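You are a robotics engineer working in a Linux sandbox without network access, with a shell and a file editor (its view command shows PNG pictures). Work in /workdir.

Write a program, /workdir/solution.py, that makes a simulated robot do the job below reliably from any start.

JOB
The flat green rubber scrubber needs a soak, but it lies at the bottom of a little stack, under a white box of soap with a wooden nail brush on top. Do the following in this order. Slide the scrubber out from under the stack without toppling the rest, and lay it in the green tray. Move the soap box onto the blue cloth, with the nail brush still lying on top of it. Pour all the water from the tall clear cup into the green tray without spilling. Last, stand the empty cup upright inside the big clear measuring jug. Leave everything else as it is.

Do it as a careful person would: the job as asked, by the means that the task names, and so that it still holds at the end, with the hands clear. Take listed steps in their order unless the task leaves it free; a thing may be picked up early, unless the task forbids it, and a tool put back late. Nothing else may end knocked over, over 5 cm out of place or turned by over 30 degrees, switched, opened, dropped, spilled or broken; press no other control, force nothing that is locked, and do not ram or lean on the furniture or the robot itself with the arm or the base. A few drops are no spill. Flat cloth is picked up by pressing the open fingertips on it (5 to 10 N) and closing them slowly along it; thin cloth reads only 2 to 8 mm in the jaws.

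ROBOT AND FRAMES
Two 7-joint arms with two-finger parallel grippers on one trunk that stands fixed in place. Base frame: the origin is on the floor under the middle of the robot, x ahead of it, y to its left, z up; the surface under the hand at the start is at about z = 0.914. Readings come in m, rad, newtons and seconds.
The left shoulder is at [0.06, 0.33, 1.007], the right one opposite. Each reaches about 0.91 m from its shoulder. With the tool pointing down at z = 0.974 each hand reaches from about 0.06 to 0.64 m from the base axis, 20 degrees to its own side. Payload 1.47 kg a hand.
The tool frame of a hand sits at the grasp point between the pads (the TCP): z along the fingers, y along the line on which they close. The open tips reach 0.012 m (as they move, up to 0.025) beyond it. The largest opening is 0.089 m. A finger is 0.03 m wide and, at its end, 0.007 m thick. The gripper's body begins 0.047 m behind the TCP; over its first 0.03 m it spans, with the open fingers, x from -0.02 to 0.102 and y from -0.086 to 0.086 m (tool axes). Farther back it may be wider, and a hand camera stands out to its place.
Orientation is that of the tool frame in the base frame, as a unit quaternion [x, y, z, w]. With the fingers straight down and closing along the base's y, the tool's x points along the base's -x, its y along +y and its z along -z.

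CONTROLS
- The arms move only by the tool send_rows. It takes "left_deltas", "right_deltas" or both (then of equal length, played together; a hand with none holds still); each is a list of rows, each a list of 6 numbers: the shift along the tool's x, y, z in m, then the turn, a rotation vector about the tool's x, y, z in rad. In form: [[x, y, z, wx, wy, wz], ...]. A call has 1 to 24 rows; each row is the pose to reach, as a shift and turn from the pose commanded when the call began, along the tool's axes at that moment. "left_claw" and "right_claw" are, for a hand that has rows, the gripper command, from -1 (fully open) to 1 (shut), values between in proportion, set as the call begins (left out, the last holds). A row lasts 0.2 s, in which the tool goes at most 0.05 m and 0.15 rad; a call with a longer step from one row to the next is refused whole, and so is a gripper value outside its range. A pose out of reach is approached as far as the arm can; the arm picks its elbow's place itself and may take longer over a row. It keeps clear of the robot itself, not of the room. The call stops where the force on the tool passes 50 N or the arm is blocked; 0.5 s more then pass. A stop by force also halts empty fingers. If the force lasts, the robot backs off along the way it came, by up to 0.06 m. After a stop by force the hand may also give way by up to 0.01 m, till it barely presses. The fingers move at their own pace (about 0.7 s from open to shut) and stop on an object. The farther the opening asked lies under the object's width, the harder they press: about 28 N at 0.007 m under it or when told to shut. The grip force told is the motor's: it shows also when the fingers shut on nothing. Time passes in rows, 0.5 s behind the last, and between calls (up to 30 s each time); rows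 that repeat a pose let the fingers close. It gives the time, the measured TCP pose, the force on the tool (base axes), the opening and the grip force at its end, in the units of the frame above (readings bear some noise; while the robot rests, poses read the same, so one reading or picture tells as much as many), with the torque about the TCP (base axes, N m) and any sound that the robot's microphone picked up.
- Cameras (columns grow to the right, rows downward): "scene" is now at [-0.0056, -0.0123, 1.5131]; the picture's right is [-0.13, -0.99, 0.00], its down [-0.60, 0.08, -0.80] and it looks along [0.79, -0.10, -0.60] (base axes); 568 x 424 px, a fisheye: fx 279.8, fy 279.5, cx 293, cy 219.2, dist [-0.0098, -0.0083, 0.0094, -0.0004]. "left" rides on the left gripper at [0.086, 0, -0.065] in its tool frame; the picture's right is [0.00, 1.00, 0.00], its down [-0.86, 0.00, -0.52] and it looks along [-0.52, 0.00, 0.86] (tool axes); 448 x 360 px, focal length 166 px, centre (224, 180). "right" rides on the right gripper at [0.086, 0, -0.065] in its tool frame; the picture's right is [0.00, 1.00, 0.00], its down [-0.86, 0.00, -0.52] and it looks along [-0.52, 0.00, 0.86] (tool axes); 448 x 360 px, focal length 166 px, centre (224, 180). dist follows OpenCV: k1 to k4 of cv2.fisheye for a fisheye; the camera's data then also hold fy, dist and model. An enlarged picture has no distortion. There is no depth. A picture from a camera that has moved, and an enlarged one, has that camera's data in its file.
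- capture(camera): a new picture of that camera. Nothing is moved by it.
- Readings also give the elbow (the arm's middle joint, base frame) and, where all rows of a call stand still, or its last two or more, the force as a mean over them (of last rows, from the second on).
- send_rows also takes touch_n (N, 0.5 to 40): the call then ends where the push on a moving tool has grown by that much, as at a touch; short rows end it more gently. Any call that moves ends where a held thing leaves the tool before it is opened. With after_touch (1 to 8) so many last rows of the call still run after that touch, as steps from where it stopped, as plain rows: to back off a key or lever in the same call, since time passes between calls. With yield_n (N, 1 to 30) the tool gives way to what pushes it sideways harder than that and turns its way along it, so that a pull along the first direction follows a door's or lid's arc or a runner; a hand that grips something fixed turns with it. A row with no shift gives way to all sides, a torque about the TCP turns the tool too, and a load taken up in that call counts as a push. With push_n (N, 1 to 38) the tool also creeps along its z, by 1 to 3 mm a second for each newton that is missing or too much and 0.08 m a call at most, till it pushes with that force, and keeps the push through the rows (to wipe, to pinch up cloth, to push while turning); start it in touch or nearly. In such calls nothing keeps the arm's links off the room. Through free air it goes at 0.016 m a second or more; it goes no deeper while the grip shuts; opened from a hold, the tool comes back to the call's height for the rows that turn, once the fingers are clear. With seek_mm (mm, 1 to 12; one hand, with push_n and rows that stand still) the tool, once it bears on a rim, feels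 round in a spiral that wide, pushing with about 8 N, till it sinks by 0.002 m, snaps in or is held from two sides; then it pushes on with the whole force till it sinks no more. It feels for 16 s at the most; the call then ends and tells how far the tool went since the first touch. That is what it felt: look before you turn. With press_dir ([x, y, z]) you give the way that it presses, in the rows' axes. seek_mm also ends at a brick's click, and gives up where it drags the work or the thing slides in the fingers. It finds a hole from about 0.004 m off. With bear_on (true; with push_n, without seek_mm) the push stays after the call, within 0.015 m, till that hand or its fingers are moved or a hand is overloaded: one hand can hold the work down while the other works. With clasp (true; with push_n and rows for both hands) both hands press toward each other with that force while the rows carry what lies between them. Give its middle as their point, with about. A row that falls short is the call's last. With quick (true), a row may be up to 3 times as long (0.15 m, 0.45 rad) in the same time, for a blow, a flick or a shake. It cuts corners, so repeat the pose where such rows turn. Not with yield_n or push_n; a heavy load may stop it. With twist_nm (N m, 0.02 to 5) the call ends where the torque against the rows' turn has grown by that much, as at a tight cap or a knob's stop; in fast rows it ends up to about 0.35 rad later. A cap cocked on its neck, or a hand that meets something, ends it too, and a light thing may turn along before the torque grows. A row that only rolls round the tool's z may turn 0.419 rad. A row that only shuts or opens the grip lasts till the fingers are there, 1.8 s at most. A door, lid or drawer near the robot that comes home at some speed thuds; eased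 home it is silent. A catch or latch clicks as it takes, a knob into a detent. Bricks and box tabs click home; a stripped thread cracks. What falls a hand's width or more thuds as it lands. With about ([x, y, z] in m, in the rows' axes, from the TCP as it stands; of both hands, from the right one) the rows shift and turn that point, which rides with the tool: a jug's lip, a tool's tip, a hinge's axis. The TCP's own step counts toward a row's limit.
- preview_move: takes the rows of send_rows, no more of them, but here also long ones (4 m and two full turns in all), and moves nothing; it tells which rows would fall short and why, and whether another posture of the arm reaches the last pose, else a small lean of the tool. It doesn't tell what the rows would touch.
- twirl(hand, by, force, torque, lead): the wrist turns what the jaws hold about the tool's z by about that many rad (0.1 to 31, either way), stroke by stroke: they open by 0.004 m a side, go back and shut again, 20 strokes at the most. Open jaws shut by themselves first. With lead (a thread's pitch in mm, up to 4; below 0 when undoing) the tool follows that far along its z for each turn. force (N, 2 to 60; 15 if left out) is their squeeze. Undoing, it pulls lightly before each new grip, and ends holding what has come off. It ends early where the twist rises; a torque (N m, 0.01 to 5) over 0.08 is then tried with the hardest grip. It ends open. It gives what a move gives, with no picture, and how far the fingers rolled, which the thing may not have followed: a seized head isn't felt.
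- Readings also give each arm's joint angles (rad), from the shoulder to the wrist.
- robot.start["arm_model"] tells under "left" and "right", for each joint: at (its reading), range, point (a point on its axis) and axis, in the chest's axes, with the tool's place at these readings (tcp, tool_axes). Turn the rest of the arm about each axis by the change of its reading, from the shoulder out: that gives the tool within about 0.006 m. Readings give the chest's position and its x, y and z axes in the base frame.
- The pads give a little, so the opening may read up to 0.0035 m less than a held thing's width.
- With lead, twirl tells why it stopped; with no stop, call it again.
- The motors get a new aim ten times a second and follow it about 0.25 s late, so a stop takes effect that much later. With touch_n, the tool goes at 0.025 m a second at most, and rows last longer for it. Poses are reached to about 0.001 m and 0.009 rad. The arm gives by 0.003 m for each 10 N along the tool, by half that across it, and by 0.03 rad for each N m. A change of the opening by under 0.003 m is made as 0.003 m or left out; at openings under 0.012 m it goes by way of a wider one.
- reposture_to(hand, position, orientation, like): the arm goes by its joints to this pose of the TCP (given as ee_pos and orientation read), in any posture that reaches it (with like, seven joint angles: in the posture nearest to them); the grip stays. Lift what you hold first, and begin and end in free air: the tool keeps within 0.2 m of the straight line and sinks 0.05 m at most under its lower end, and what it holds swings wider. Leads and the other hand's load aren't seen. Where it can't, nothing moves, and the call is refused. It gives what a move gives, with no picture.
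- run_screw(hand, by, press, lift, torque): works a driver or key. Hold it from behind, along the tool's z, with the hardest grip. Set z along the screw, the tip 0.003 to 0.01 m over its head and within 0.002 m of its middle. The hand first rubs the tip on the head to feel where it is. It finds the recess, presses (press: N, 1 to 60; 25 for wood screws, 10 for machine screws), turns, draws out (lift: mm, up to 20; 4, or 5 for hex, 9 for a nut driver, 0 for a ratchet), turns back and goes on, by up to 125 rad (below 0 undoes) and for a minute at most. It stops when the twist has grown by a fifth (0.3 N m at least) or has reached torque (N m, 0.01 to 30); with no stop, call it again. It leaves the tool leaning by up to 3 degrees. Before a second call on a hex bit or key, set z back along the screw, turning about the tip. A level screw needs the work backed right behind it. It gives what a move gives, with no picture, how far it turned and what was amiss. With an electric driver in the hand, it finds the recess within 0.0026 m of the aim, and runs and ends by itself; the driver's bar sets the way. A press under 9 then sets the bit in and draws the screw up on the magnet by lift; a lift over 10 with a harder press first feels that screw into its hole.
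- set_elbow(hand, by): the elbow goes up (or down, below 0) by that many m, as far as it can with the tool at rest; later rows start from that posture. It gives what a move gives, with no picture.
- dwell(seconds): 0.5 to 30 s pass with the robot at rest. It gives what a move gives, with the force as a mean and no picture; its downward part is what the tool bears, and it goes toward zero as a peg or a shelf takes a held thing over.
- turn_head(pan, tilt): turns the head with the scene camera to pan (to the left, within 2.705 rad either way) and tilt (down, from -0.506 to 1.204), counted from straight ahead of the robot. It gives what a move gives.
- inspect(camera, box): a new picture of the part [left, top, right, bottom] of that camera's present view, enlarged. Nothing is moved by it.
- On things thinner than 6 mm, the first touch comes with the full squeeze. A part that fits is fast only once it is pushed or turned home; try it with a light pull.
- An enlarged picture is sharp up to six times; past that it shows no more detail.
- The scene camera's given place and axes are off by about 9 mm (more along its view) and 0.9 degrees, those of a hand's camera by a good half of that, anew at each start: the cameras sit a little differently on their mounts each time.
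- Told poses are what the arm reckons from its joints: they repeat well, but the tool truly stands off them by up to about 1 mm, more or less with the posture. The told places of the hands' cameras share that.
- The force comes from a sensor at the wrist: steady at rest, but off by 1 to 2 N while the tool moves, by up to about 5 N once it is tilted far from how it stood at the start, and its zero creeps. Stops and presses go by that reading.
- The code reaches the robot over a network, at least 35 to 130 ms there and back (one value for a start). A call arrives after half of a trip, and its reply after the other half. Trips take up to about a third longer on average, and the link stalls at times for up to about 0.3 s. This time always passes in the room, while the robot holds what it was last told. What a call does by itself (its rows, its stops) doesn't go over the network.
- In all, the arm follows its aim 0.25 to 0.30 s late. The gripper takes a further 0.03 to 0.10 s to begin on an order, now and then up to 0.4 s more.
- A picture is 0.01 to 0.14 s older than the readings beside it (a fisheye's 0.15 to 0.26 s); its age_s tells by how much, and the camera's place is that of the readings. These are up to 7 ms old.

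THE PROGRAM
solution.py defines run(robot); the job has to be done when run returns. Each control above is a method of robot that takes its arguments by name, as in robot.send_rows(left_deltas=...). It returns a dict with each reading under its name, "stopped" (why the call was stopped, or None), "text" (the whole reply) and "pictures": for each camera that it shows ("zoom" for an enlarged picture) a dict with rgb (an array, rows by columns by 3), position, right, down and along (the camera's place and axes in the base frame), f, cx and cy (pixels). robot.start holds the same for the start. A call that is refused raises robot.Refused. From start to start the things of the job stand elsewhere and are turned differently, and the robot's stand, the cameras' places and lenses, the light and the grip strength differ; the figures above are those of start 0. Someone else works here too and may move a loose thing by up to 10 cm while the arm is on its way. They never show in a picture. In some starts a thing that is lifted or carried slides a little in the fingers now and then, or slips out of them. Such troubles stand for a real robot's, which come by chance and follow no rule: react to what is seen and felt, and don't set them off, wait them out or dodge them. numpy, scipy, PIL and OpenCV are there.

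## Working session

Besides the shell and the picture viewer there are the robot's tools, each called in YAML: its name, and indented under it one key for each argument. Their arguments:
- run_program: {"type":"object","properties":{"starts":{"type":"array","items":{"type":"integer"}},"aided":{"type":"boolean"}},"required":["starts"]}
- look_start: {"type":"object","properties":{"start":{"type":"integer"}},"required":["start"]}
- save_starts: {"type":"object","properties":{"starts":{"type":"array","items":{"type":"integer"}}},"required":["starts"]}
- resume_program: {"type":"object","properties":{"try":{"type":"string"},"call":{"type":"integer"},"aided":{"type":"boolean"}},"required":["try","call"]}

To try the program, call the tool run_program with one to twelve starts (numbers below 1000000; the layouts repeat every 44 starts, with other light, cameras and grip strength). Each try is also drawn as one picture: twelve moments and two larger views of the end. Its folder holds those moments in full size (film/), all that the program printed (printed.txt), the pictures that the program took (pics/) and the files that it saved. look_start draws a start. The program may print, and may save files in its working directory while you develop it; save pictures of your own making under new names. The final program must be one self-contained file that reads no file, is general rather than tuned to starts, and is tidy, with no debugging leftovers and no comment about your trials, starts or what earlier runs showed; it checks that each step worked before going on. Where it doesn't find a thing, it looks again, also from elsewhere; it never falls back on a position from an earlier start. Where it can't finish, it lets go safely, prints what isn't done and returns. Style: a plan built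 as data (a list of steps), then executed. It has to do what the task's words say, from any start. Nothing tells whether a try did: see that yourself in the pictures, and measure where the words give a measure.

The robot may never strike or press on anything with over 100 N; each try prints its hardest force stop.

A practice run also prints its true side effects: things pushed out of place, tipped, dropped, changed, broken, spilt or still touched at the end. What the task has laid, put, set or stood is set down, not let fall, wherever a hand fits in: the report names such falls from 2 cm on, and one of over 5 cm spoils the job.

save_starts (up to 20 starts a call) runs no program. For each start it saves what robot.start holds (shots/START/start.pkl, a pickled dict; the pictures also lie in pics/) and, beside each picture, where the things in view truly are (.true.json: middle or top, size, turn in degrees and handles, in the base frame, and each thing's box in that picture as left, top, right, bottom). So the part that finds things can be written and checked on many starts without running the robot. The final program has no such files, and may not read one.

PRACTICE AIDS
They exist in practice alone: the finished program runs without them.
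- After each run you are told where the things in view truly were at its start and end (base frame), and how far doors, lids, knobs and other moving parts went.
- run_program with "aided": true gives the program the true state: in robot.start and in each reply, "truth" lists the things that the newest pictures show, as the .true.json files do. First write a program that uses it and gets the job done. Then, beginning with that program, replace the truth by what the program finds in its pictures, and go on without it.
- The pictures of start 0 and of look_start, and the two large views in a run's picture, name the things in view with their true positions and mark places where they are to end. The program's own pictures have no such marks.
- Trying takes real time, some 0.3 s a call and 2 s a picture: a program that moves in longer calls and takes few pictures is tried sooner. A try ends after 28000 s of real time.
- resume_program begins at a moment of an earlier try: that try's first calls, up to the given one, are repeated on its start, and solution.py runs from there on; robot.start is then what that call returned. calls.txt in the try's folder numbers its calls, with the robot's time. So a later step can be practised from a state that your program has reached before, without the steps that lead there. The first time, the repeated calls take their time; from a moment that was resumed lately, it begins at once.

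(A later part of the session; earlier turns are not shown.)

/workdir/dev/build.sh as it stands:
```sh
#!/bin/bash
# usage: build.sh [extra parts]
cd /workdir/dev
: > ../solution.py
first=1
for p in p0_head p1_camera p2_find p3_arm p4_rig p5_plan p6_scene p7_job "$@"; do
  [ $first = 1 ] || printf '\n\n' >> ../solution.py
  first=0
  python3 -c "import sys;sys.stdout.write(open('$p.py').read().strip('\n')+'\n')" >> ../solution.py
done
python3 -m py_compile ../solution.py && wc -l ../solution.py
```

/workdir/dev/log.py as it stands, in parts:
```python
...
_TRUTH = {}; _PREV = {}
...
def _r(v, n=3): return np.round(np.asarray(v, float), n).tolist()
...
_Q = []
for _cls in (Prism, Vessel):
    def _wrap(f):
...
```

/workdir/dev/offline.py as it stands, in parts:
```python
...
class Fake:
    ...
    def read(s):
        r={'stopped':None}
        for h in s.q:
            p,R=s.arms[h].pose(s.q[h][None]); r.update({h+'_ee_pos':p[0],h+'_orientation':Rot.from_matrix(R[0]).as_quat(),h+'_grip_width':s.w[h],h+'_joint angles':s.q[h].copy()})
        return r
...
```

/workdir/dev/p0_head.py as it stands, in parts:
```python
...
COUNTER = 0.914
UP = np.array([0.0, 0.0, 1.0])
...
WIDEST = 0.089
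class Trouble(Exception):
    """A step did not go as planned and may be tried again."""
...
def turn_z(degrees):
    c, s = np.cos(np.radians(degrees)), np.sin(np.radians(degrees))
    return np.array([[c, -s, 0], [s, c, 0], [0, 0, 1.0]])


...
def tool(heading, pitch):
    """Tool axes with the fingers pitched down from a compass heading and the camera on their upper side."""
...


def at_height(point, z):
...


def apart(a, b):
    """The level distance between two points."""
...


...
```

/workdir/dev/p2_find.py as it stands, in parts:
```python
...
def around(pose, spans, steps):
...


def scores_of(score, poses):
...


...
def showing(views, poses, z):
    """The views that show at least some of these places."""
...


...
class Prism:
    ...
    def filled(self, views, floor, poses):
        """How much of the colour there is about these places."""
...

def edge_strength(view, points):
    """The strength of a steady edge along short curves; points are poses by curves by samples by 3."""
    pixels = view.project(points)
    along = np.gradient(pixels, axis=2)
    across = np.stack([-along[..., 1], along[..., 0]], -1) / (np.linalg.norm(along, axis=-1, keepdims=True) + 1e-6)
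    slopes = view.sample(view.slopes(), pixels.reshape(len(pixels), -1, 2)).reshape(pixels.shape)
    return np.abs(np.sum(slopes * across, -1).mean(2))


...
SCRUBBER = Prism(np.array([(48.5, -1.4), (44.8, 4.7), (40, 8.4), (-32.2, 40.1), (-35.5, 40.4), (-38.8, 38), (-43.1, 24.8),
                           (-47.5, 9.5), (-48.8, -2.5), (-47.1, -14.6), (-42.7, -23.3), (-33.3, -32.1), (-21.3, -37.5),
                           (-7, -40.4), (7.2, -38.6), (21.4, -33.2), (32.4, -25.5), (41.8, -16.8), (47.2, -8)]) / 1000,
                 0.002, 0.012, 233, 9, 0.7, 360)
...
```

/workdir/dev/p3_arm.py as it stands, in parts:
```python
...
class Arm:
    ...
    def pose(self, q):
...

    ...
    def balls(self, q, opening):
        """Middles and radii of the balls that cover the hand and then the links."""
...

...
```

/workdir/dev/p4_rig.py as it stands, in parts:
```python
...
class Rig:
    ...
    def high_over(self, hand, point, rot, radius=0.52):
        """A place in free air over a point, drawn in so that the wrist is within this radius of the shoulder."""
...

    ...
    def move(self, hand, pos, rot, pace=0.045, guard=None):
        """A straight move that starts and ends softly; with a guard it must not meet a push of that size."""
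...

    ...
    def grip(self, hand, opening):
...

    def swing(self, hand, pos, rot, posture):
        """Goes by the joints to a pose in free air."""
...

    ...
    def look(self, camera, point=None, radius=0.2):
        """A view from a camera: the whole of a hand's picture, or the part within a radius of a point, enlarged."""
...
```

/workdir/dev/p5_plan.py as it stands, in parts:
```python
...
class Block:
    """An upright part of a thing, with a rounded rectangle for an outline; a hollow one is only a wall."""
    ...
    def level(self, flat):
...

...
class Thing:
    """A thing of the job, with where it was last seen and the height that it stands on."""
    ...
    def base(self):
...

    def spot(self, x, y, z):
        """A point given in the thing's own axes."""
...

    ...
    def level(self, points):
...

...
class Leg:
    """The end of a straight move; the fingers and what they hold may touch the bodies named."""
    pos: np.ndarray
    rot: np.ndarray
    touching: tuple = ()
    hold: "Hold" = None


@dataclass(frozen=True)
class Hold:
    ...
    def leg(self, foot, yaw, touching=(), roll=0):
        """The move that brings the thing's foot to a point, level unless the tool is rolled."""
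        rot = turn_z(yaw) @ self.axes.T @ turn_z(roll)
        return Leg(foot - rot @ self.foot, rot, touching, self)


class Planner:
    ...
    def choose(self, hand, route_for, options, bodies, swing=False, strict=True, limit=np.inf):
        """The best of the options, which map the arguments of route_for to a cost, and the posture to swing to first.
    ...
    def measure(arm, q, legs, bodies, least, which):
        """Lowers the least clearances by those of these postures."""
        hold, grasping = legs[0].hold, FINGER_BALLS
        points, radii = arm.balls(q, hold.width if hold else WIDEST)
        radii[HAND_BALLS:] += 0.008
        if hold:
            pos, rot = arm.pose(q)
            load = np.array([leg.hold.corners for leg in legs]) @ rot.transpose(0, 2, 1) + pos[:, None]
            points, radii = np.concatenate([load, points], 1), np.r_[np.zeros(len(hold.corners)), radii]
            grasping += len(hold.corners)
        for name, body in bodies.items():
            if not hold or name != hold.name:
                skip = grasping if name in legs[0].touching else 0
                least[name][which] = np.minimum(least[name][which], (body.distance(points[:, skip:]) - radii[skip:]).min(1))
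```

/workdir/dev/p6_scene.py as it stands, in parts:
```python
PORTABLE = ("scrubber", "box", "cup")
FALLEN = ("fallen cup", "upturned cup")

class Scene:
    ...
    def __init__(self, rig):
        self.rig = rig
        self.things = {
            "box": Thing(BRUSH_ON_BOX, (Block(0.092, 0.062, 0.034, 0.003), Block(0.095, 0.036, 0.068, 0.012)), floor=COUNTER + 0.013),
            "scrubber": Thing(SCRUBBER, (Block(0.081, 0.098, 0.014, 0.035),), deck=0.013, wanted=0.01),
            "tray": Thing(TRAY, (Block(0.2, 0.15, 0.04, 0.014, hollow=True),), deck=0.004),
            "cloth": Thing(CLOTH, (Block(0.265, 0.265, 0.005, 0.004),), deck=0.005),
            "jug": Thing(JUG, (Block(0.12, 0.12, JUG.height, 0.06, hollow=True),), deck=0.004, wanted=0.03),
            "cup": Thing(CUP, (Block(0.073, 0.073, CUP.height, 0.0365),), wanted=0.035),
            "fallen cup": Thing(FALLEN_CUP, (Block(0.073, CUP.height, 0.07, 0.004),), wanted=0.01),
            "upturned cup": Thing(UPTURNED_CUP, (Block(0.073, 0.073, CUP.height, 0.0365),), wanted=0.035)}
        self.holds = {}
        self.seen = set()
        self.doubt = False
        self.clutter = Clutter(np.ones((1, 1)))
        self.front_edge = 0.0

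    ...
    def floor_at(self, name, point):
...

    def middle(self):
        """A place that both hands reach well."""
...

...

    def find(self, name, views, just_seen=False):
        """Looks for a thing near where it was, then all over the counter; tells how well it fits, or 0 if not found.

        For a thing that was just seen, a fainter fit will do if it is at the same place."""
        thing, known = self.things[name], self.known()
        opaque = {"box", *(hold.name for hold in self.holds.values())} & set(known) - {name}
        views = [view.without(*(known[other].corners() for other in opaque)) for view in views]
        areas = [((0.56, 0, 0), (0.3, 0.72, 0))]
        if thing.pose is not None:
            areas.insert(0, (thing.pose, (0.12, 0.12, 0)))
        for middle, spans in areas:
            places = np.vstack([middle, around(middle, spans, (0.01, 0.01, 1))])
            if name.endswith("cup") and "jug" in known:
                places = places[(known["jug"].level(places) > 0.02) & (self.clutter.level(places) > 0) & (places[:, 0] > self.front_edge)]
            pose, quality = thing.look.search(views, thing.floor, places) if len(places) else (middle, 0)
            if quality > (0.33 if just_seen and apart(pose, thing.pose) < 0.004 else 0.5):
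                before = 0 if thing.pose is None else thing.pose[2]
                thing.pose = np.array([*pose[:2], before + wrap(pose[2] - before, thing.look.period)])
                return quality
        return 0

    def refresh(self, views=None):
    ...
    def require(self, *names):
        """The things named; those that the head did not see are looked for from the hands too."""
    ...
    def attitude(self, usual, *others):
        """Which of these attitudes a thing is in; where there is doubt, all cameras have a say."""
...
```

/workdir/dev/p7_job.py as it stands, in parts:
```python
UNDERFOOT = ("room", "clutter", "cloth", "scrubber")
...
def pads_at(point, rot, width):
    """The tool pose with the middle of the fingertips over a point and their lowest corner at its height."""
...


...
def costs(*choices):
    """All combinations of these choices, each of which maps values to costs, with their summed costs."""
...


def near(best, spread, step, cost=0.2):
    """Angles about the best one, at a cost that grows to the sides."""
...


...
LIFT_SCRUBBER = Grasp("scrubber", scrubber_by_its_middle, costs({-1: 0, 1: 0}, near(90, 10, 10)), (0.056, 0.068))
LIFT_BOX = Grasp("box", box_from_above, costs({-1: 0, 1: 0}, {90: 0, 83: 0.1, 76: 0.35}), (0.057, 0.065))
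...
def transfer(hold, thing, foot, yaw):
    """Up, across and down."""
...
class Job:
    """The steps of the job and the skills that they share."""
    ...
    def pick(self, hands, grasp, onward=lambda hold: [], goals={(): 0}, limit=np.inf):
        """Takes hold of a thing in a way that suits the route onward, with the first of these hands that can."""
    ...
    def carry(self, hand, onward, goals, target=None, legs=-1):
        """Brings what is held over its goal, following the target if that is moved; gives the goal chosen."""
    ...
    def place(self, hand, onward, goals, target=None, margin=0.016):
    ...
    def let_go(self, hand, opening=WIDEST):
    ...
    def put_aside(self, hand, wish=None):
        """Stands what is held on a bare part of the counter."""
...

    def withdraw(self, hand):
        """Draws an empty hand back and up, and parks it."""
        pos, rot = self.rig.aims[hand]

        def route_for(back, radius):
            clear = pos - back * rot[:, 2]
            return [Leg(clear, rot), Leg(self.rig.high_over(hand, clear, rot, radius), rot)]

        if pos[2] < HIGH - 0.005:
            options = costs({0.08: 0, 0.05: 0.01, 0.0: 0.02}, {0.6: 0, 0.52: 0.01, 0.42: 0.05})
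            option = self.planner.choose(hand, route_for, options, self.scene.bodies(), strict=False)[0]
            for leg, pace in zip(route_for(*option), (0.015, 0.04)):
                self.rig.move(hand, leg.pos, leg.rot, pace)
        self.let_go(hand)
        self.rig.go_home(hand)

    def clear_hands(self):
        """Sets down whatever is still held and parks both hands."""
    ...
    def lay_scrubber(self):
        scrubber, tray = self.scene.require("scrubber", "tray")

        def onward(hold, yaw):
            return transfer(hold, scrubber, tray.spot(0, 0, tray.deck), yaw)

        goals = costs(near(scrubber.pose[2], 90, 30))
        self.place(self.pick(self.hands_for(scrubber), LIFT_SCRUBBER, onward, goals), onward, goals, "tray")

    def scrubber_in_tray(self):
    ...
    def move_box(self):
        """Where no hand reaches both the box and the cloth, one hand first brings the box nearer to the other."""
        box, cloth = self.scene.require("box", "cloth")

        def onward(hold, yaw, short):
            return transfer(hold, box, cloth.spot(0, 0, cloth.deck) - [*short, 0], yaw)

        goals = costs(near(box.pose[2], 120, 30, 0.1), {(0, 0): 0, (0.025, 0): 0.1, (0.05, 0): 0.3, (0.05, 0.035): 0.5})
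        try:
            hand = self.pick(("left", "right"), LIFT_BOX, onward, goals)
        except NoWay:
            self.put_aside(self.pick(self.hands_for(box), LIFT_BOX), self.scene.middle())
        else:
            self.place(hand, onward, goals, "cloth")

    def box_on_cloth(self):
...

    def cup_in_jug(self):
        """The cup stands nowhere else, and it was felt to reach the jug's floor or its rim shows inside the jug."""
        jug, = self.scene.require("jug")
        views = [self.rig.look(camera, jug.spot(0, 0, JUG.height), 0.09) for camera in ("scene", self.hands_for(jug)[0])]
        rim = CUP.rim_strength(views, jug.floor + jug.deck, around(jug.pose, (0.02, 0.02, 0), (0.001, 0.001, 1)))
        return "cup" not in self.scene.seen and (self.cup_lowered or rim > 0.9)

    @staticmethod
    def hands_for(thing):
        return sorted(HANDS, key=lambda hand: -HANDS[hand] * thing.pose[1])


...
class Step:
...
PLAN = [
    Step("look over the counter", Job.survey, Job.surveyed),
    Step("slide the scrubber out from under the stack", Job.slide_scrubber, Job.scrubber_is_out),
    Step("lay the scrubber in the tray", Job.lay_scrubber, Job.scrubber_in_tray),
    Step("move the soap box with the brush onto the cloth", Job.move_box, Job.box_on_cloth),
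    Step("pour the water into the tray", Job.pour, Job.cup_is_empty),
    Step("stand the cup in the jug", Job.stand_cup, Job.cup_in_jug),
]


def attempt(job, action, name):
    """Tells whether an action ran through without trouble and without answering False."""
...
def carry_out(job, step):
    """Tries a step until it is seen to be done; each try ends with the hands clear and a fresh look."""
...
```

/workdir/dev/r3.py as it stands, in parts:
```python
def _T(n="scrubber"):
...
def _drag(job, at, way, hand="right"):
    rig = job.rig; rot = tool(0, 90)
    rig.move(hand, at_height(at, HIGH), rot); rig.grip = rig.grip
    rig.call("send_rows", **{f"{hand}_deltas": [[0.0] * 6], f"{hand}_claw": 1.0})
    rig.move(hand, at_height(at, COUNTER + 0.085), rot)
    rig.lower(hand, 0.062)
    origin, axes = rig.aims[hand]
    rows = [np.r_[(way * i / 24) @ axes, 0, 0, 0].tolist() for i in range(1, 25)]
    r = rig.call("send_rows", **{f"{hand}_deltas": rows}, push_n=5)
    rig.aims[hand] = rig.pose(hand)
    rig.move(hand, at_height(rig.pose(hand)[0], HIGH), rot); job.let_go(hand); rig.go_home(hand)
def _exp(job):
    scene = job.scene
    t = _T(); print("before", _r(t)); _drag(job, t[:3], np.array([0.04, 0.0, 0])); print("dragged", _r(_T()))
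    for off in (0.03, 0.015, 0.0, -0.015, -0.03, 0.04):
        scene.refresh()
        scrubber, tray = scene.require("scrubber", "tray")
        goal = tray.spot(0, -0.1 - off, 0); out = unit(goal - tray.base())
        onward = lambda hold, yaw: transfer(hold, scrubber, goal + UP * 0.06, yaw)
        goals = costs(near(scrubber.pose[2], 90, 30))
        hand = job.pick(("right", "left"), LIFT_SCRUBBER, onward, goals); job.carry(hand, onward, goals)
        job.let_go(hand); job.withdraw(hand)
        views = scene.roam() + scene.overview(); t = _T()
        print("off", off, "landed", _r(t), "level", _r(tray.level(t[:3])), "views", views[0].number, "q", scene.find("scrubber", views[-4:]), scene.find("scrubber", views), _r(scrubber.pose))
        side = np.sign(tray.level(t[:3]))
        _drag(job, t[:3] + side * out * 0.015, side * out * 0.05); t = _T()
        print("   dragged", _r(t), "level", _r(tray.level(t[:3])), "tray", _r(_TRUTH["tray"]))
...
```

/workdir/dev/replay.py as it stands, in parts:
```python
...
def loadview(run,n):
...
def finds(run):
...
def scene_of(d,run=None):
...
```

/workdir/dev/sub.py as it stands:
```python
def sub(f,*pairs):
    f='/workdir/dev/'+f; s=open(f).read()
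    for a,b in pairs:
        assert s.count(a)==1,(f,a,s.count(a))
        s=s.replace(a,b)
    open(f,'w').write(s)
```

resume_program:
  try: "030_start49"
  call: 92
  aided: true

```text
start 49: the program ran to its end; ended at 414 s after 149 calls; force stops 0; side effects: scrubber tipped; scrubber was dropped, not set down; silicone scrubber was let fall 90 cm into its place; picture: runs/032_start49/film.png
truly, at the start (base frame, m): silicone scrubber middle [0.5, -0.149, 0.921], turned -90.0 degrees; peg tray top [0.44, 0.121, 0.918], turned 29.0 degrees; soap box middle [0.509, -0.155, 0.944], turned -90.0 degrees; face cloth middle [0.731, 0.078, 0.917], its own corners [[0.596, 0.216, 0.918], [0.593, -0.046, 0.917], [0.858, -0.054, 0.916], [0.862, 0.209, 0.919]], 100% lying open; tall plastic cup middle [0.384, 0.46, 0.987], turned 138.0 degrees; peg tray middle [0.44, 0.121, 0.934], turned 29.0 degrees; jug top [0.46, -0.453, 0.918], turned 58.0 degrees; nail brush middle [0.509, -0.155, 0.978], turned -90.0 degrees; measuring jug middle [0.468, -0.441, 0.986], turned 58.0 degrees; striped sport socks middle [0.66, -0.15, 0.941]; striped sport socks middle [0.65, -0.27, 0.941]
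truly, at the end (base frame, m): peg tray top [0.44, 0.121, 0.918], turned 29.0 degrees; soap box middle [0.533, -0.155, 0.931], turned -103.0 degrees; face cloth middle [0.731, 0.078, 0.917], its own corners [[0.596, 0.216, 0.918], [0.593, -0.046, 0.917], [0.858, -0.054, 0.916], [0.862, 0.209, 0.919]], 100% lying open; tall plastic cup middle [0.384, 0.46, 0.987], turned 138.0 degrees; peg tray middle [0.44, 0.121, 0.934], turned 29.0 degrees; jug top [0.46, -0.453, 0.918], turned 58.0 degrees; measuring jug middle [0.468, -0.441, 0.986], turned 58.0 degrees; worn sponge middle [0.624, -0.505, 0.925]; sponge middle [0.66, 0.4, 0.93]; sink stopper middle [0.62, 0.28, 0.928], turned -90.0 degrees; striped sport socks middle [0.65, -0.27, 0.941]; nail brush middle [0.533, -0.155, 0.965], turned -103.0 degrees; powder scoop middle [0.77, -0.45, 0.935], turned -10.0 degrees; scrubbing brush middle [0.79, 0.383, 0.956], turned -82.0 degrees
truly, parts that move: tumble dryer program dial turns from 0 (shut) to 315 (open) degrees: 0 at the start, 0 to 0 on the way, 0 at the end; tumble dryer water tank slides from 0 (shut) to 200 (open) mm: 0 at the start, 0 to 0 on the way, 0 at the end; top drawer slides from 0 (shut) to 420 (open) mm: 0 at the start, 0 to 0 on the way, 0 at the end; kitchen scale tare button slides from 0 (shut) to 2 (open) mm: -0 at the start, -0 to -0 on the way, -0 at the end
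before [0.412, -0.142, 0.921, 0.0, 0.0]
dragged [0.448, -0.142, 0.921, 0.0, 0.0]
off 0.03 landed [0.213, -0.009, 0.053, 102.0, 180.0] level 0.161 views 29 q 0 0 [0.326, 0.058, -0.464]
   dragged [0.213, -0.009, 0.053, 102.0, 180.0] level 0.161 tray [0.44, 0.121, 0.934, 119.0, 0.0]
exp: the scrubber is not to be seen
The job is done.
```

```bash
cd /workdir; python3 - <<'EOF'
s=open('dev/r3.py').read()
s=s.replace('''    t = _T(); print("before", _r(t)); _drag(job, t[:3], np.array([0.04, 0.0, 0])); print("dragged", _r(_T()))\n''','')
s=s.replace('goal = tray.spot(0, -0.1 - off, 0);','goal = min([tray.spot(s * (0.075 + off), 0, 0) for s in (1, -1)], key=lambda p: p[1]);')
s=s.replace('(0.03, 0.015, 0.0, -0.015, -0.03, 0.04)','(0.03, 0.015, 0.004, -0.008, -0.025, 0.04)')
open('dev/r3.py','w').write(s)
EOF
dev/build.sh log r3
```

```text
1717 ../solution.py
```

resume_program:
  try: "030_start49"
  call: 92
  aided: true

```text
start 49: the program ran to its end; ended at 376 s after 135 calls; force stops 0; side effects: scrubber tipped; scrubber was dropped, not set down; silicone scrubber was let fall 5 cm into its place; picture: runs/033_start49/film.png
truly, at the start (base frame, m): silicone scrubber middle [0.5, -0.149, 0.921], turned -90.0 degrees; peg tray top [0.44, 0.121, 0.918], turned 29.0 degrees; soap box middle [0.509, -0.155, 0.944], turned -90.0 degrees; face cloth middle [0.731, 0.078, 0.917], its own corners [[0.596, 0.216, 0.918], [0.593, -0.046, 0.917], [0.858, -0.054, 0.916], [0.862, 0.209, 0.919]], 100% lying open; tall plastic cup middle [0.384, 0.46, 0.987], turned 138.0 degrees; peg tray middle [0.44, 0.121, 0.934], turned 29.0 degrees; jug top [0.46, -0.453, 0.918], turned 58.0 degrees; nail brush middle [0.509, -0.155, 0.978], turned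 -90.0 degrees; measuring jug middle [0.468, -0.441, 0.986], turned 58.0 degrees; striped sport socks middle [0.66, -0.15, 0.941]; striped sport socks middle [0.65, -0.27, 0.941]
truly, at the end (base frame, m): silicone scrubber middle [0.486, 0.05, 0.949], turned -94.0 degrees; peg tray top [0.44, 0.122, 0.918], turned 29.0 degrees; soap box middle [0.533, -0.155, 0.931], turned -103.0 degrees; face cloth middle [0.731, 0.078, 0.917], its own corners [[0.596, 0.216, 0.918], [0.593, -0.046, 0.917], [0.858, -0.054, 0.916], [0.862, 0.209, 0.919]], 100% lying open; tall plastic cup middle [0.384, 0.46, 0.987], turned 138.0 degrees; peg tray middle [0.44, 0.122, 0.934], turned 29.0 degrees; jug top [0.46, -0.453, 0.918], turned 58.0 degrees; measuring jug middle [0.468, -0.441, 0.986], turned 58.0 degrees; worn sponge middle [0.624, -0.505, 0.925]; sponge middle [0.66, 0.4, 0.93]; sink stopper middle [0.62, 0.28, 0.928], turned -90.0 degrees; striped sport socks middle [0.65, -0.27, 0.941]; nail brush middle [0.533, -0.155, 0.965], turned -103.0 degrees; powder scoop middle [0.77, -0.45, 0.935], turned -10.0 degrees; scrubbing brush middle [0.79, 0.383, 0.956], turned -82.0 degrees
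truly, parts that move: tumble dryer program dial turns from 0 (shut) to 315 (open) degrees: 0 at the start, 0 to 0 on the way, 0 at the end; tumble dryer water tank slides from 0 (shut) to 200 (open) mm: 0 at the start, 0 to 0 on the way, 0 at the end; top drawer slides from 0 (shut) to 420 (open) mm: 0 at the start, 0 to 0 on the way, 0 at the end; kitchen scale tare button slides from 0 (shut) to 2 (open) mm: -0 at the start, -0 to -0 on the way, -0 at the end
off 0.03 landed [0.486, 0.05, 0.949, -5.0, 58.0] level 0.009 views 27 q 0 0 [0.49, 0.029, 0.123]
   dragged [0.486, 0.05, 0.949, -4.0, 58.0] level 0.009 tray [0.44, 0.122, 0.934, 119.0, 0.0]
exp: the scrubber is not to be seen
The job is done.
```

```bash
cd /workdir; tail -22 runs/033_start49/log.txt | sed -E 's/ q=\[[^]]*, [^]]*, [^]]*\]//; s/send_rows //' | cut -c1-150 | head -14; cat dev/vv.py | head -20; python3 dev/vv.py tmp/e.png 3 420 033_start49:29,30,32,34,35
```

```text
  find box v[39, 40, 41, 42] ok [0.534, -0.156, -16.981] q=[np.float32(0.66)] err [1.1, -0.5] -4.0 0.5s
  find scrubber v[39, 40, 41, 42] NOT FOUND [0.501, 0.06, -123.861] q=[np.float32(0.37), np.float32(0.37)] err [14.6, 9.7] -119.9 2.3s
  find tray v[39, 40, 41, 42] ok [0.44, 0.122, -61.39] q=[np.float32(0.94)] err [-0.2, -0.1] -0.4 0.6s
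  find cloth v[39, 40, 41, 42] ok [0.733, 0.077, -2.513] q=[np.float32(0.96)] err [2.0, -1.5] 0.0 0.4s
  find jug v[39, 40, 41, 42] ok [0.462, -0.455, 0.0] q=[np.float64(0.87)] err [2.0, -1.8] 0.0 0.5s
  find cup v[39, 40, 41, 42] ok [0.385, 0.46, 0.0] q=[np.float64(0.7)] err [0.8, 0.0] 0.0 0.5s
104 t=338.5 left 10r at [0.4974, 0.4231, 1.1711] F[0.0, 0.2, 0.5] w=0.0884 
107 t=342.4 left 10r at [0.4482, 0.2997, 1.2206] F[0.3, 0.3, -0.8] w=0.0884 
110 t=346.4 left 10r at [0.4981, 0.1469, 1.1704] F[0.3, -0.1, -1.8] w=0.0884 
113 t=350.7 left 12r at [0.4494, 0.44, 1.2208] F[0.4, 0.0, -0.5] w=0.0884 
114 t=354.1 right 10r at [0.4976, -0.4228, 1.1711] F[-0.1, 0.1, 0.1] w=0.0888 
117 t=358.1 right 10r at [0.4483, -0.2995, 1.2203] F[-0.1, 0.2, 0.0] w=0.0888 
120 t=362.0 right 10r at [0.4979, -0.1478, 1.1705] F[0.1, 0.2, -0.2] w=0.0888 
123 t=366.4 right 12r at [0.4496, -0.44, 1.2197] F[0.0, 0.1, -0.3] w=0.0888 
"""vv.py out cols width run:n ..."""
import sys,pickle,cv2,numpy as np
out,cols,w=sys.argv[1],int(sys.argv[2]),int(sys.argv[3]); ims=[]
for a in sys.argv[4:]:
    run,ns=a.split(':')
    for n in ns.split(','):
        d=pickle.load(open(f'/workdir/runs/{run}/v{int(n):03}.pkl','rb')); im=cv2.imdecode(d['pic']['rgb'],1); fr=cv2.imdecode(d['free'],0)
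        cv2.drawContours(im,cv2.findContours((fr<128).astype(np.uint8),cv2.RETR_LIST,cv2.CHAIN_APPROX_NONE)[0],-1,(0,0,255),1)
        h=int(w*0.85); s=min(w/im.shape[1],h/im.shape[0]); im=cv2.resize(im,None,fx=s,fy=s,interpolation=cv2.INTER_AREA); c=np.zeros((h,w,3),np.uint8); c[:im.shape[0],:im.shape[1]]=im[:h,:w]
        cv2.putText(c,f'{run[4:]} v{n}',(3,14),0,0.5,(0,255,255),1); ims.append(c)
while len(ims)%cols: ims.append(np.zeros_like(ims[0]))
cv2.imwrite(out,np.vstack([np.hstack(ims[i:i+cols]) for i in range(0,len(ims),cols)]))
```

View /workdir/tmp/e.png

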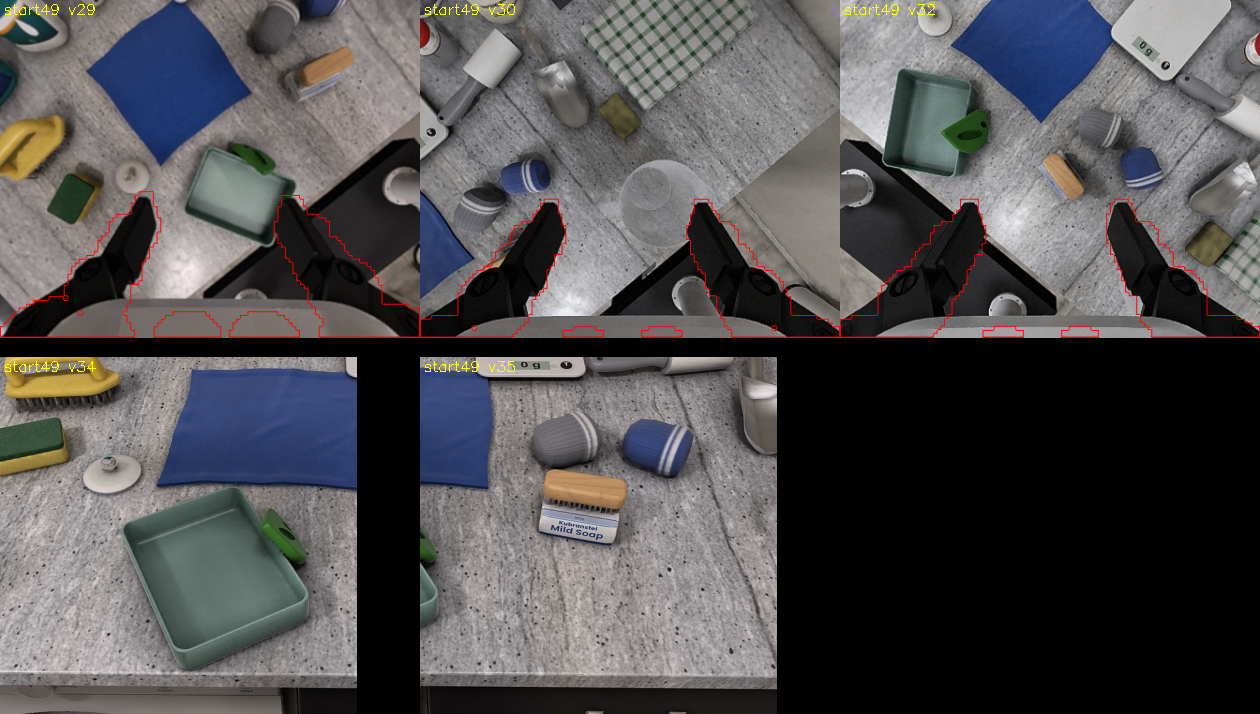

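```bash
cd /workdir; for d in runs/026_* runs/030_*; do grep -E "find (scrubber|box) " $d/log.txt | tail -2 | sed -E 's/.*find ([a-z]+).*(ok|FOUND).*q=\[np.float32\(([0-9.]+).*/\1 \3/' | tr '\n' ' '; done; echo
cd dev; python3 - <<'EOF'
from sub import sub
sub('p2_find.py',
('''def edge_strength(view, points):''','''class Lump:
    """A prism that is propped up in some way, told only by where the views agree on its colour."""
    period = 1e-6

    def __init__(self, prism):
        self.prism = prism

    def search(self, views, floor, places):
        """The place of the colour's middle, and a quality that stays below that of a clear outline."""
        views = showing(views, places, floor)
        scores = np.array([scores_of(partial(self.prism.filled, views, floor + rise), places) for rise in np.arange(0, 0.04, 0.008)])
        weights = np.maximum(scores - 0.85 * scores.max(), 0).sum(0) + 1e-9
        weights *= np.linalg.norm(places - places[weights.argmax()], axis=1) < self.prism.size
        return weights @ places / weights.sum(), 0.6 * (scores.max() > 0.3)


def edge_strength(view, points):'''))
sub('p5_plan.py',
('''    hold: "Hold" = None
''','''    hold: "Hold" = None
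    opening: float = WIDEST
'''),
('touching, self)','touching, self, self.width)'),
('arm.balls(q, hold.width if hold else WIDEST)','arm.balls(q, legs[0].opening)'))
sub('p6_scene.py',
('FALLEN = ("fallen cup", "upturned cup")','FALLEN = ("fallen cup", "upturned cup", "leaning scrubber")'),
('''CUP.height, 0.0365),), wanted=0.035)}''','''CUP.height, 0.0365),), wanted=0.035),
            "leaning scrubber": Thing(Lump(SCRUBBER), (Block(0.1, 0.1, 0.08, 0.05),), wanted=0.01)}'''))
EOF
cat replay.py | head -30; cat t10.py
```

```text
box 0.88 scrubber 0.79 box 0.83 scrubber 0.83 box 0.91 scrubber 0.7 box 0.83 scrubber 0.89 box 0.94 scrubber 0.9 box 0.87 scrubber 0.78 box 0.85 scrubber 0.7 box 0.87 scrubber 0.84 box 0.83 scrubber 0.86 box 0.94 scrubber 0.74 box 0.89 scrubber 0.79 box 0.89 scrubber 0.7 box 0.92 scrubber 0.71 box 0.85 scrubber 0.71 
"""re-runs the saved finds of runs: replay.py [names=cup,jug] runs..."""
import sys,pickle,time,os
exec(''.join(open(f'/workdir/dev/{p}.py').read()+'\n\n' for p in 'p0_head p1_camera p2_find p3_arm p4_rig p5_plan p6_scene p7_job'.split()))
def loadview(run,n):
    d=pickle.load(open(f'/workdir/runs/{run}/v{n:03}.pkl','rb'))
    v=View(d['camera'],{**d['pic'],'rgb':cv2.imdecode(d['pic']['rgb'],1)[...,::-1]},d['mount']); v.free=cv2.imdecode(d['free'],0).astype(np.float32)/255; v.number=n; return v
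def finds(run):
    with open(f'/workdir/runs/{run}/finds.pkl','rb') as f:
        while True:
            try: yield pickle.load(f)
            except EOFError: return
def scene_of(d,run=None):
    s=Scene(None)
    if run:
        s.clutter=Clutter(cv2.imread(f'/workdir/runs/{run}/clutter.png',0)[::-1,::-1]/2500); s.front_edge=float([l for l in open(f'/workdir/runs/{run}/log.txt') if l.startswith('  edge')][0].split()[1])
    for n,(p,fl) in d['before'].items():
        if n in s.things: s.things[n].pose=None if p is None else p.copy(); s.things[n].floor=fl
    s.holds={i:type('H',(),{'name':n}) for i,n in enumerate(d['held'])}
    s.known=lambda:{n:t for n,t in s.things.items() if t.pose is not None}
    return s
Q=[]
for c in (Prism,Vessel):
    def w(f):
        def g(self,*a):
            r=f(self,*a); Q.append(r); return r
        return g
    c.search=w(c.search)
if __name__=='__main__':
    names=os.environ.get('N','box,scrubber,tray,cloth,cup,jug').split(',')
    for run in sys.argv[1:]:
exec(open('/workdir/dev/replay.py').read().split("if __name__")[0])
for run in sys.argv[1:]:
    last=None
    for d in finds(run):
        T=d['truth'].get('cup')
        if T is None or T[4]<45 or d['name']!='cup' or len(d['views'])!=10 or (last is not None and apart(last,T)<0.005): continue
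        last=T; s=scene_of(d,run); V=[loadview(run,n) for n in d['views']]; out=[]; t=time.time()
        for n in ('cup','fallen cup','upturned cup'):
            s.things[n].pose=d['before']['cup'][0]; Q.clear(); s.find(n,V[-4:]); a=Q[-1]; s.find(n,V); b=Q[-1]
            out.append(f'{n[:3]} {a[1]:.2f}/{b[1]:.2f} ({apart(a[0],T)*1000:.0f}/{apart(b[0],T)*1000:.0f}mm)')
        print(run,'tilt',T[4],*out,f'{time.time()-t:.0f}s',flush=True)
```

```bash
cd /workdir/dev; python3 - <<'EOF'
from sub import sub
sub('p6_scene.py',('if name.endswith("cup") and "jug" in known:','if name in ("cup", *FALLEN) and "jug" in known:'))
EOF
cat > t11.py <<'EOF'
exec(open('/workdir/dev/replay.py').read().split("if __name__")[0])
for run in sys.argv[1:]:
    last=None
    for d in finds(run):
        T=d['truth'].get('scrubber')
        if d['name']!='scrubber' or len(d['views'])!=10 or (last is not None and apart(last,T)<0.003): continue
        last=T; s=scene_of(d,run); V=[loadview(run,n) for n in d['views']]; t=time.time(); tray=s.things['tray']
        th=s.things['leaning scrubber']; th.pose=d['before']['scrubber'][0]; q=s.find('leaning scrubber',V)
        places=around(th.pose,(.12,.12,0),(.01,.01,1)); sc=np.array([SCRUBBER.filled(showing(V,places,COUNTER),COUNTER+r,places) for r in np.arange(0,.04,.008)])
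        print(run,'tilt',T[4],'flat q %.2f'%d['got'][-1][1],'level true %.3f got %.3f'%(tray.level(T[:3]),tray.level(th.base())),'err',((th.pose[:2]-T[:2])*1000).round(),q,'slices',[(round(float(x.max()),2),round(float(tray.level(places[x.argmax()])),3)) for x in sc],f'{time.time()-t:.0f}s')
        places=around((.56,0,0),(.3,.72,0),(.01,.01,1)); places=places[(np.linalg.norm(places[:,:2]-T[:2],axis=1)>.15)]
        sc=np.array([scores_of(partial(SCRUBBER.filled,V,COUNTER+r),places) for r in np.arange(0,.04,.008)]).max(0); ok=s.clutter.level(places)>0
        print('   elsewhere',sc.max().round(2),places[sc.argmax()],sc[ok].max().round(2))
EOF
python3 t11.py 033_start49
```

```text
033_start49 tilt 58.0 flat q 0.31 level true 0.009 got 0.009 err [-6. -3.] 0.6 slices [(0.73, 0.009), (0.72, 0.009), (0.74, 0.005), (0.72, 0.009), (0.72, 0.009)] 1s
   elsewhere 0.13 [ 0.74 -0.63  0.  ] 0.13
```

```bash
cd /workdir/dev; python3 - <<'EOF'
from sub import sub
sub('p6_scene.py',
('''    def find(self, name, views, just_seen=False):''','''    def room_for_push(self, name, start, goal):
        """How far a thing pushed from start to goal stays short of the counter's edge and of all other outlines."""
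        others = [body for other, body in self.bodies().items() if other != name]
        return min(goal[0] - self.front_edge - 0.03, *(body.level(goal) * np.sign(body.level(start)) for body in others))

    def find(self, name, views, just_seen=False):'''))
sub('p7_job.py',
('''    def withdraw(self, hand):''','''    def shove(self, name):
        """Pushes a thing that cannot be gripped as it lies toward more room, with the edges of the shut fingers."""
        rig, scene, thing = self.rig, self.scene, self.scene.things[name]
        hand = self.hands_for(thing)[0]

        def point(heading, aside, along):
            return thing.base() + turn_z(heading) @ [along, aside, 0]

        def route_for(line, roll):
            rot, floor = tool(line[0] + roll, 90), scene.floor_at(name, point(*line, 0))
            start, end, clear = (pads_at(at_height(point(*line, along), floor + 0.004), rot, 0)[0] for along in (-0.08, 0.01, -0.005))
            return [Leg(pos, rot, UNDERFOOT, opening=0) for pos in (rig.high_over(hand, start, rot), start + 0.1 * UP, start, end, clear)]

        lines = costs(near(0, 175, 10, 0), near(0, 0.024, 0.012, 0.6))
        for line in lines:
            room = scene.room_for_push(name, point(*line, 0), point(*line, 0.07))
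            lines[line] += self.misses[name, line] + (10 * max(0.07 - room, 0) if room > 0.015 else np.inf)
        bodies = {other: body for other, body in scene.bodies().items() if other != name}
        key, posture = self.planner.choose(hand, route_for, costs(lines, {0: 0, 180: 0}), bodies, swing=True, limit=10)
        self.misses[name, key[0]] += 1
        high, *legs = route_for(*key)
        rig.swing(hand, high.pos, high.rot, posture)
        rig.grip(hand, 0)
        for leg, pace, guard in zip(legs, (0.03, 0.006, 0.004, 0.004), (None, 4, 6, None)):
            rig.move(hand, leg.pos, leg.rot, pace, guard)
        scene.doubt = True

    def pick_or_shove(self, grasp, onward=lambda hold: [], goals={(): 0}):
        try:
            return self.pick(self.hands_for(self.scene.things[grasp.name]), grasp, onward, goals)
        except NoWay:
            self.shove(grasp.name)
            raise Trouble(f"the {grasp.name} had to be pushed into the open") from None

    def withdraw(self, hand):'''),
('''        scrubber, tray = self.scene.require("scrubber", "tray")

        def onward(hold, yaw):
            return transfer(''','''        if self.scene.attitude("scrubber", "leaning scrubber") != "scrubber":
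            return self.shove("leaning scrubber")
        scrubber, tray = self.scene.require("scrubber", "tray")

        def onward(hold, yaw):
            return transfer('''),
('self.place(self.pick(self.hands_for(scrubber), LIFT_SCRUBBER, onward, goals), onward, goals, "tray")','self.place(self.pick_or_shove(LIFT_SCRUBBER, onward, goals), onward, goals, "tray")'),
('self.put_aside(self.pick(self.hands_for(box), LIFT_BOX), self.scene.middle())','self.put_aside(self.pick_or_shove(LIFT_BOX), self.scene.middle())'),
('''    @staticmethod
    def hands_for(thing):''','''    def put_back(self):
        if not self.scrubber_in_tray():
            self.lay_scrubber()
        elif not self.box_on_cloth():
            self.move_box()

    def all_in_place(self):
        return self.scrubber_in_tray() and self.box_on_cloth()

    @staticmethod
    def hands_for(thing):'''),
('''Job.stand_cup, Job.cup_in_jug),
''','''Job.stand_cup, Job.cup_in_jug),
    Step("see that the scrubber and the box have stayed in place", Job.put_back, Job.all_in_place),
'''))
EOF
cat > r3.py <<'EOF'
def _T(n="scrubber"):
    _JOB.rig.look("scene"); return _TRUTH[n]
def _exp(job):
    scene = job.scene
    for off in OFFS:
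        scene.refresh()
        scrubber, tray = scene.require("scrubber", "tray")
        goal = min([tray.spot(s * (0.075 + off), 0, 0) for s in (1, -1)], key=lambda p: p[1])
        onward = lambda hold, yaw: transfer(hold, scrubber, goal + UP * 0.06, yaw)
        goals = costs(near(scrubber.pose[2], 90, 30))
        hand = job.pick(("right", "left"), LIFT_SCRUBBER, onward, goals); job.carry(hand, onward, goals)
        job.let_go(hand); job.withdraw(hand); scene.doubt = True; scene.refresh(); t = _T()
        print("off", off, "landed", _r(t), "level", _r(tray.level(t[:3])))
        ok = attempt(job, Job.scrubber_in_tray, "check") or carry_out(job, LAY)
        print("   ->", ok, _r(_T()), "tray", _r(_TRUTH["tray"]))
        if not ok: return
        if tray.level(_T()[:3]) > -0.06: job.shove("scrubber"); job.clear_hands(); print("   shoved", _r(_T()))
LAY = PLAN[2]
OFFS = (0.03, 0.04, 0.015, 0.0, -0.015, -0.03)
def run(robot):
    job = Job(robot); carry_out(job, PLAN[0]); attempt(job, _exp, "exp")
EOF
./build.sh log r3
```

```text
1777 ../solution.py
```

resume_program:
  try: "030_start49"
  call: 92
  aided: true

```text
start 49: the program crashed; ended at 327 s after 121 calls; force stops 0; side effects: scrubber tipped; scrubber was dropped, not set down; silicone scrubber was let fall 5 cm into its place; picture: runs/034_start49/film.png
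truly, at the start (base frame, m): silicone scrubber middle [0.5, -0.149, 0.921], turned -90.0 degrees; peg tray top [0.44, 0.121, 0.918], turned 29.0 degrees; soap box middle [0.509, -0.155, 0.944], turned -90.0 degrees; face cloth middle [0.731, 0.078, 0.917], its own corners [[0.596, 0.216, 0.918], [0.593, -0.046, 0.917], [0.858, -0.054, 0.916], [0.862, 0.209, 0.919]], 100% lying open; tall plastic cup middle [0.384, 0.46, 0.987], turned 138.0 degrees; peg tray middle [0.44, 0.121, 0.934], turned 29.0 degrees; jug top [0.46, -0.453, 0.918], turned 58.0 degrees; nail brush middle [0.509, -0.155, 0.978], turned -90.0 degrees; measuring jug middle [0.468, -0.441, 0.986], turned 58.0 degrees; striped sport socks middle [0.66, -0.15, 0.941]; striped sport socks middle [0.65, -0.27, 0.941]
truly, at the end (base frame, m): silicone scrubber middle [0.479, 0.047, 0.949], turned -81.0 degrees; peg tray top [0.438, 0.123, 0.918], turned 28.0 degrees; soap box middle [0.533, -0.155, 0.931], turned -103.0 degrees; face cloth middle [0.731, 0.078, 0.917], its own corners [[0.596, 0.216, 0.918], [0.593, -0.046, 0.917], [0.858, -0.054, 0.916], [0.862, 0.209, 0.919]], 100% lying open; tall plastic cup middle [0.384, 0.46, 0.987], turned 138.0 degrees; peg tray middle [0.438, 0.123, 0.934], turned 28.0 degrees; jug top [0.46, -0.453, 0.918], turned 58.0 degrees; measuring jug middle [0.468, -0.441, 0.986], turned 58.0 degrees; worn sponge middle [0.624, -0.505, 0.925]; sponge middle [0.66, 0.4, 0.93]; sink stopper middle [0.62, 0.28, 0.928], turned -90.0 degrees; striped sport socks middle [0.65, -0.27, 0.941]; nail brush middle [0.533, -0.155, 0.965], turned -103.0 degrees; powder scoop middle [0.77, -0.45, 0.935], turned -10.0 degrees; scrubbing brush middle [0.79, 0.383, 0.956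], turned -82.0 degrees
truly, parts that move: tumble dryer program dial turns from 0 (shut) to 315 (open) degrees: 0 at the start, 0 to 0 on the way, 0 at the end; tumble dryer water tank slides from 0 (shut) to 200 (open) mm: 0 at the start, 0 to 0 on the way, 0 at the end; top drawer slides from 0 (shut) to 420 (open) mm: 0 at the start, 0 to 0 on the way, 0 at the end; kitchen scale tare button slides from 0 (shut) to 2 (open) mm: -0 at the start, -0 to -0 on the way, -0 at the end
off 0.03 landed [0.479, 0.047, 0.949, 9.0, 55.0] level 0.011
check: the scrubber is not to be seen
Traceback (most recent call last):
  File "solution.py", line 1777, in run
    job = Job(robot); carry_out(job, PLAN[0]); attempt(job, _exp, "exp")
                                               ~~~~~~~^^^^^^^^^^^^^^^^^^
  File "solution.py", line 1639, in attempt
    return action(job) in (None, True)
           ~~~~~~^^^^^
  File "solution.py", line 1770, in _exp
    ok = attempt(job, Job.scrubber_in_tray, "check") or carry_out(job, LAY)
                                                        ~~~~~~~~~^^^^^^^^^^
  File "solution.py", line 1751, in carry_out
    _log("== STEP", step.name); r = _carry_out(job, step)
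                                    ~~~~~~~~~~^^^^^^^^^^^
  File "solution.py", line 1648, in carry_out
    attempt(job, step.act, step.name)
    ~~~~~~~^^^^^^^^^^^^^^^^^^^^^^^^^^
  File "solution.py", line 1639, in attempt
    return action(job) in (None, True)
           ~~~~~~^^^^^
  File "solution.py", line 1490, in lay_scrubber
    if self.scene.attitude("scrubber", "leaning scrubber") != "scrubber":
       ~~~~~~~~~~~~~~~~~~~^^^^^^^^^^^^^^^^^^^^^^^^^^^^^^^^
  File "solution.py", line 1139, in attitude
    self.find(name, views[-4:])
    ~~~~~~~~~^^^^^^^^^^^^^^^^^^
  File "solution.py", line 1716, in _find2
    _log(f"  find {name} v{[v.number for v in views]} {'ok' if ok else 'NOT FOUND'} {_r(_Q[-1][0])} q={[round(q[1], 2) for q in _Q]} {err} {time.time() - t0:.1f}s")
                                                                                        ~~^^^^
IndexError: list index out of range
```

```bash
cd /workdir/dev; sed -i 's/for _cls in (Prism, Vessel):/for _cls in (Prism, Vessel, Lump):/; s/name.replace(.fallen ., ..)/name.split()[-1]/g' log.py; sed -i 's/for c in (Prism,Vessel):/for c in (Prism,Vessel,Lump):/' replay.py; grep -c "split()\[-1\]" log.py; ./build.sh log r3
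```

```text
2
1777 ../solution.py
```

resume_program:
  try: "030_start49"
  call: 92
  aided: true

```text
start 49: the program ran to its end; ended at 2618 s after 1265 calls; force stops 0; side effects: scrubber tipped; peg tray was pushed out of place; face cloth was pushed out of place; picture: runs/035_start49/film.png
truly, at the start (base frame, m): silicone scrubber middle [0.5, -0.149, 0.921], turned -90.0 degrees; peg tray top [0.44, 0.121, 0.918], turned 29.0 degrees; soap box middle [0.509, -0.155, 0.944], turned -90.0 degrees; face cloth middle [0.731, 0.078, 0.917], its own corners [[0.596, 0.216, 0.918], [0.593, -0.046, 0.917], [0.858, -0.054, 0.916], [0.862, 0.209, 0.919]], 100% lying open; tall plastic cup middle [0.384, 0.46, 0.987], turned 138.0 degrees; peg tray middle [0.44, 0.121, 0.934], turned 29.0 degrees; jug top [0.46, -0.453, 0.918], turned 58.0 degrees; nail brush middle [0.509, -0.155, 0.978], turned -90.0 degrees; measuring jug middle [0.468, -0.441, 0.986], turned 58.0 degrees; striped sport socks middle [0.66, -0.15, 0.941]; striped sport socks middle [0.65, -0.27, 0.941]
truly, at the end (base frame, m): silicone scrubber middle [0.593, 0.041, 0.921], turned 125.0 degrees; peg tray top [0.402, 0.2, 0.918], turned 31.0 degrees; soap box middle [0.533, -0.155, 0.931], turned -103.0 degrees; face cloth middle [0.66, 0.014, 0.925], its own corners [[0.612, 0.022, 0.919], [0.605, -0.151, 0.917], [0.821, 0.002, 0.917], [0.634, 0.179, 0.919]], 70% lying open; tall plastic cup middle [0.384, 0.46, 0.987], turned 138.0 degrees; peg tray middle [0.402, 0.2, 0.934], turned 31.0 degrees; jug top [0.46, -0.453, 0.918], turned 58.0 degrees; measuring jug middle [0.468, -0.441, 0.986], turned 58.0 degrees; worn sponge middle [0.624, -0.505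, 0.925]; sponge middle [0.66, 0.4, 0.93]; sink stopper middle [0.62, 0.28, 0.928], turned -90.0 degrees; striped sport socks middle [0.65, -0.27, 0.941]; nail brush middle [0.533, -0.155, 0.965], turned -103.0 degrees; powder scoop middle [0.77, -0.45, 0.935], turned -10.0 degrees; scrubbing brush middle [0.79, 0.383, 0.956], turned -82.0 degrees
truly, parts that move: tumble dryer program dial turns from 0 (shut) to 315 (open) degrees: 0 at the start, 0 to 0 on the way, 0 at the end; tumble dryer water tank slides from 0 (shut) to 200 (open) mm: 0 at the start, 0 to 0 on the way, 0 at the end; top drawer slides from 0 (shut) to 420 (open) mm: 0 at the start, 0 to 0 on the way, 0 at the end; kitchen scale tare button slides from 0 (shut) to 2 (open) mm: -0 at the start, -0 to -0 on the way, -0 at the end; middle drawer slides from 0 (shut) to 420 (open) mm: 0 at the start, 0 to 0 on the way, 0 at the end; spray bottle trigger turns from 0 (shut) to 20 (open) degrees: -0 at the start, -0 to -0 on the way, -0 at the end; tumble dryer power button slides from 0 (shut) to 2 (open) mm: -0 at the start, -0 to -0 on the way, -0 at the end; tumble dryer start button slides from 0 (shut) to 2 (open) mm: -0 at the start, -0 to -0 on the way, -0 at the end
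off 0.03 landed [0.481, 0.028, 0.952, -76.0, 90.0] level 0.026
check: the scrubber is not to be seen
lay the scrubber in the tray: the left hand met something
lay the scrubber in the tray: the scrubber is not to be seen
lay the scrubber in the tray: the scrubber is not to be seen
lay the scrubber in the tray: the left hand met something
lay the scrubber in the tray: the scrubber is not to be seen
lay the scrubber in the tray: the scrubber is not to be seen
lay the scrubber in the tray: the scrubber is not to be seen
   -> True [0.425, 0.164, 0.925, -72.0, 0.0] tray [0.424, 0.164, 0.934, 115.0, 0.0]
off 0.04 landed [0.475, 0.015, 0.921, 262.0, 0.0] level 0.09
   -> True [0.422, 0.171, 0.925, 261.0, 0.0] tray [0.422, 0.172, 0.934, 114.0, 0.0]
off 0.015 landed [0.481, 0.101, 0.938, 253.0, 67.0] level 0.014
check: the scrubber is not to be seen
lay the scrubber in the tray: the scrubber is not to be seen
lay the scrubber in the tray: the scrubber is not to be seen
lay the scrubber in the tray: the scrubber is not to be seen
lay the scrubber in the tray: the scrubber is not to be seen
   -> False [0.593, 0.041, 0.921, 215.0, 180.0] tray [0.402, 0.2, 0.934, 121.0, 0.0]
```

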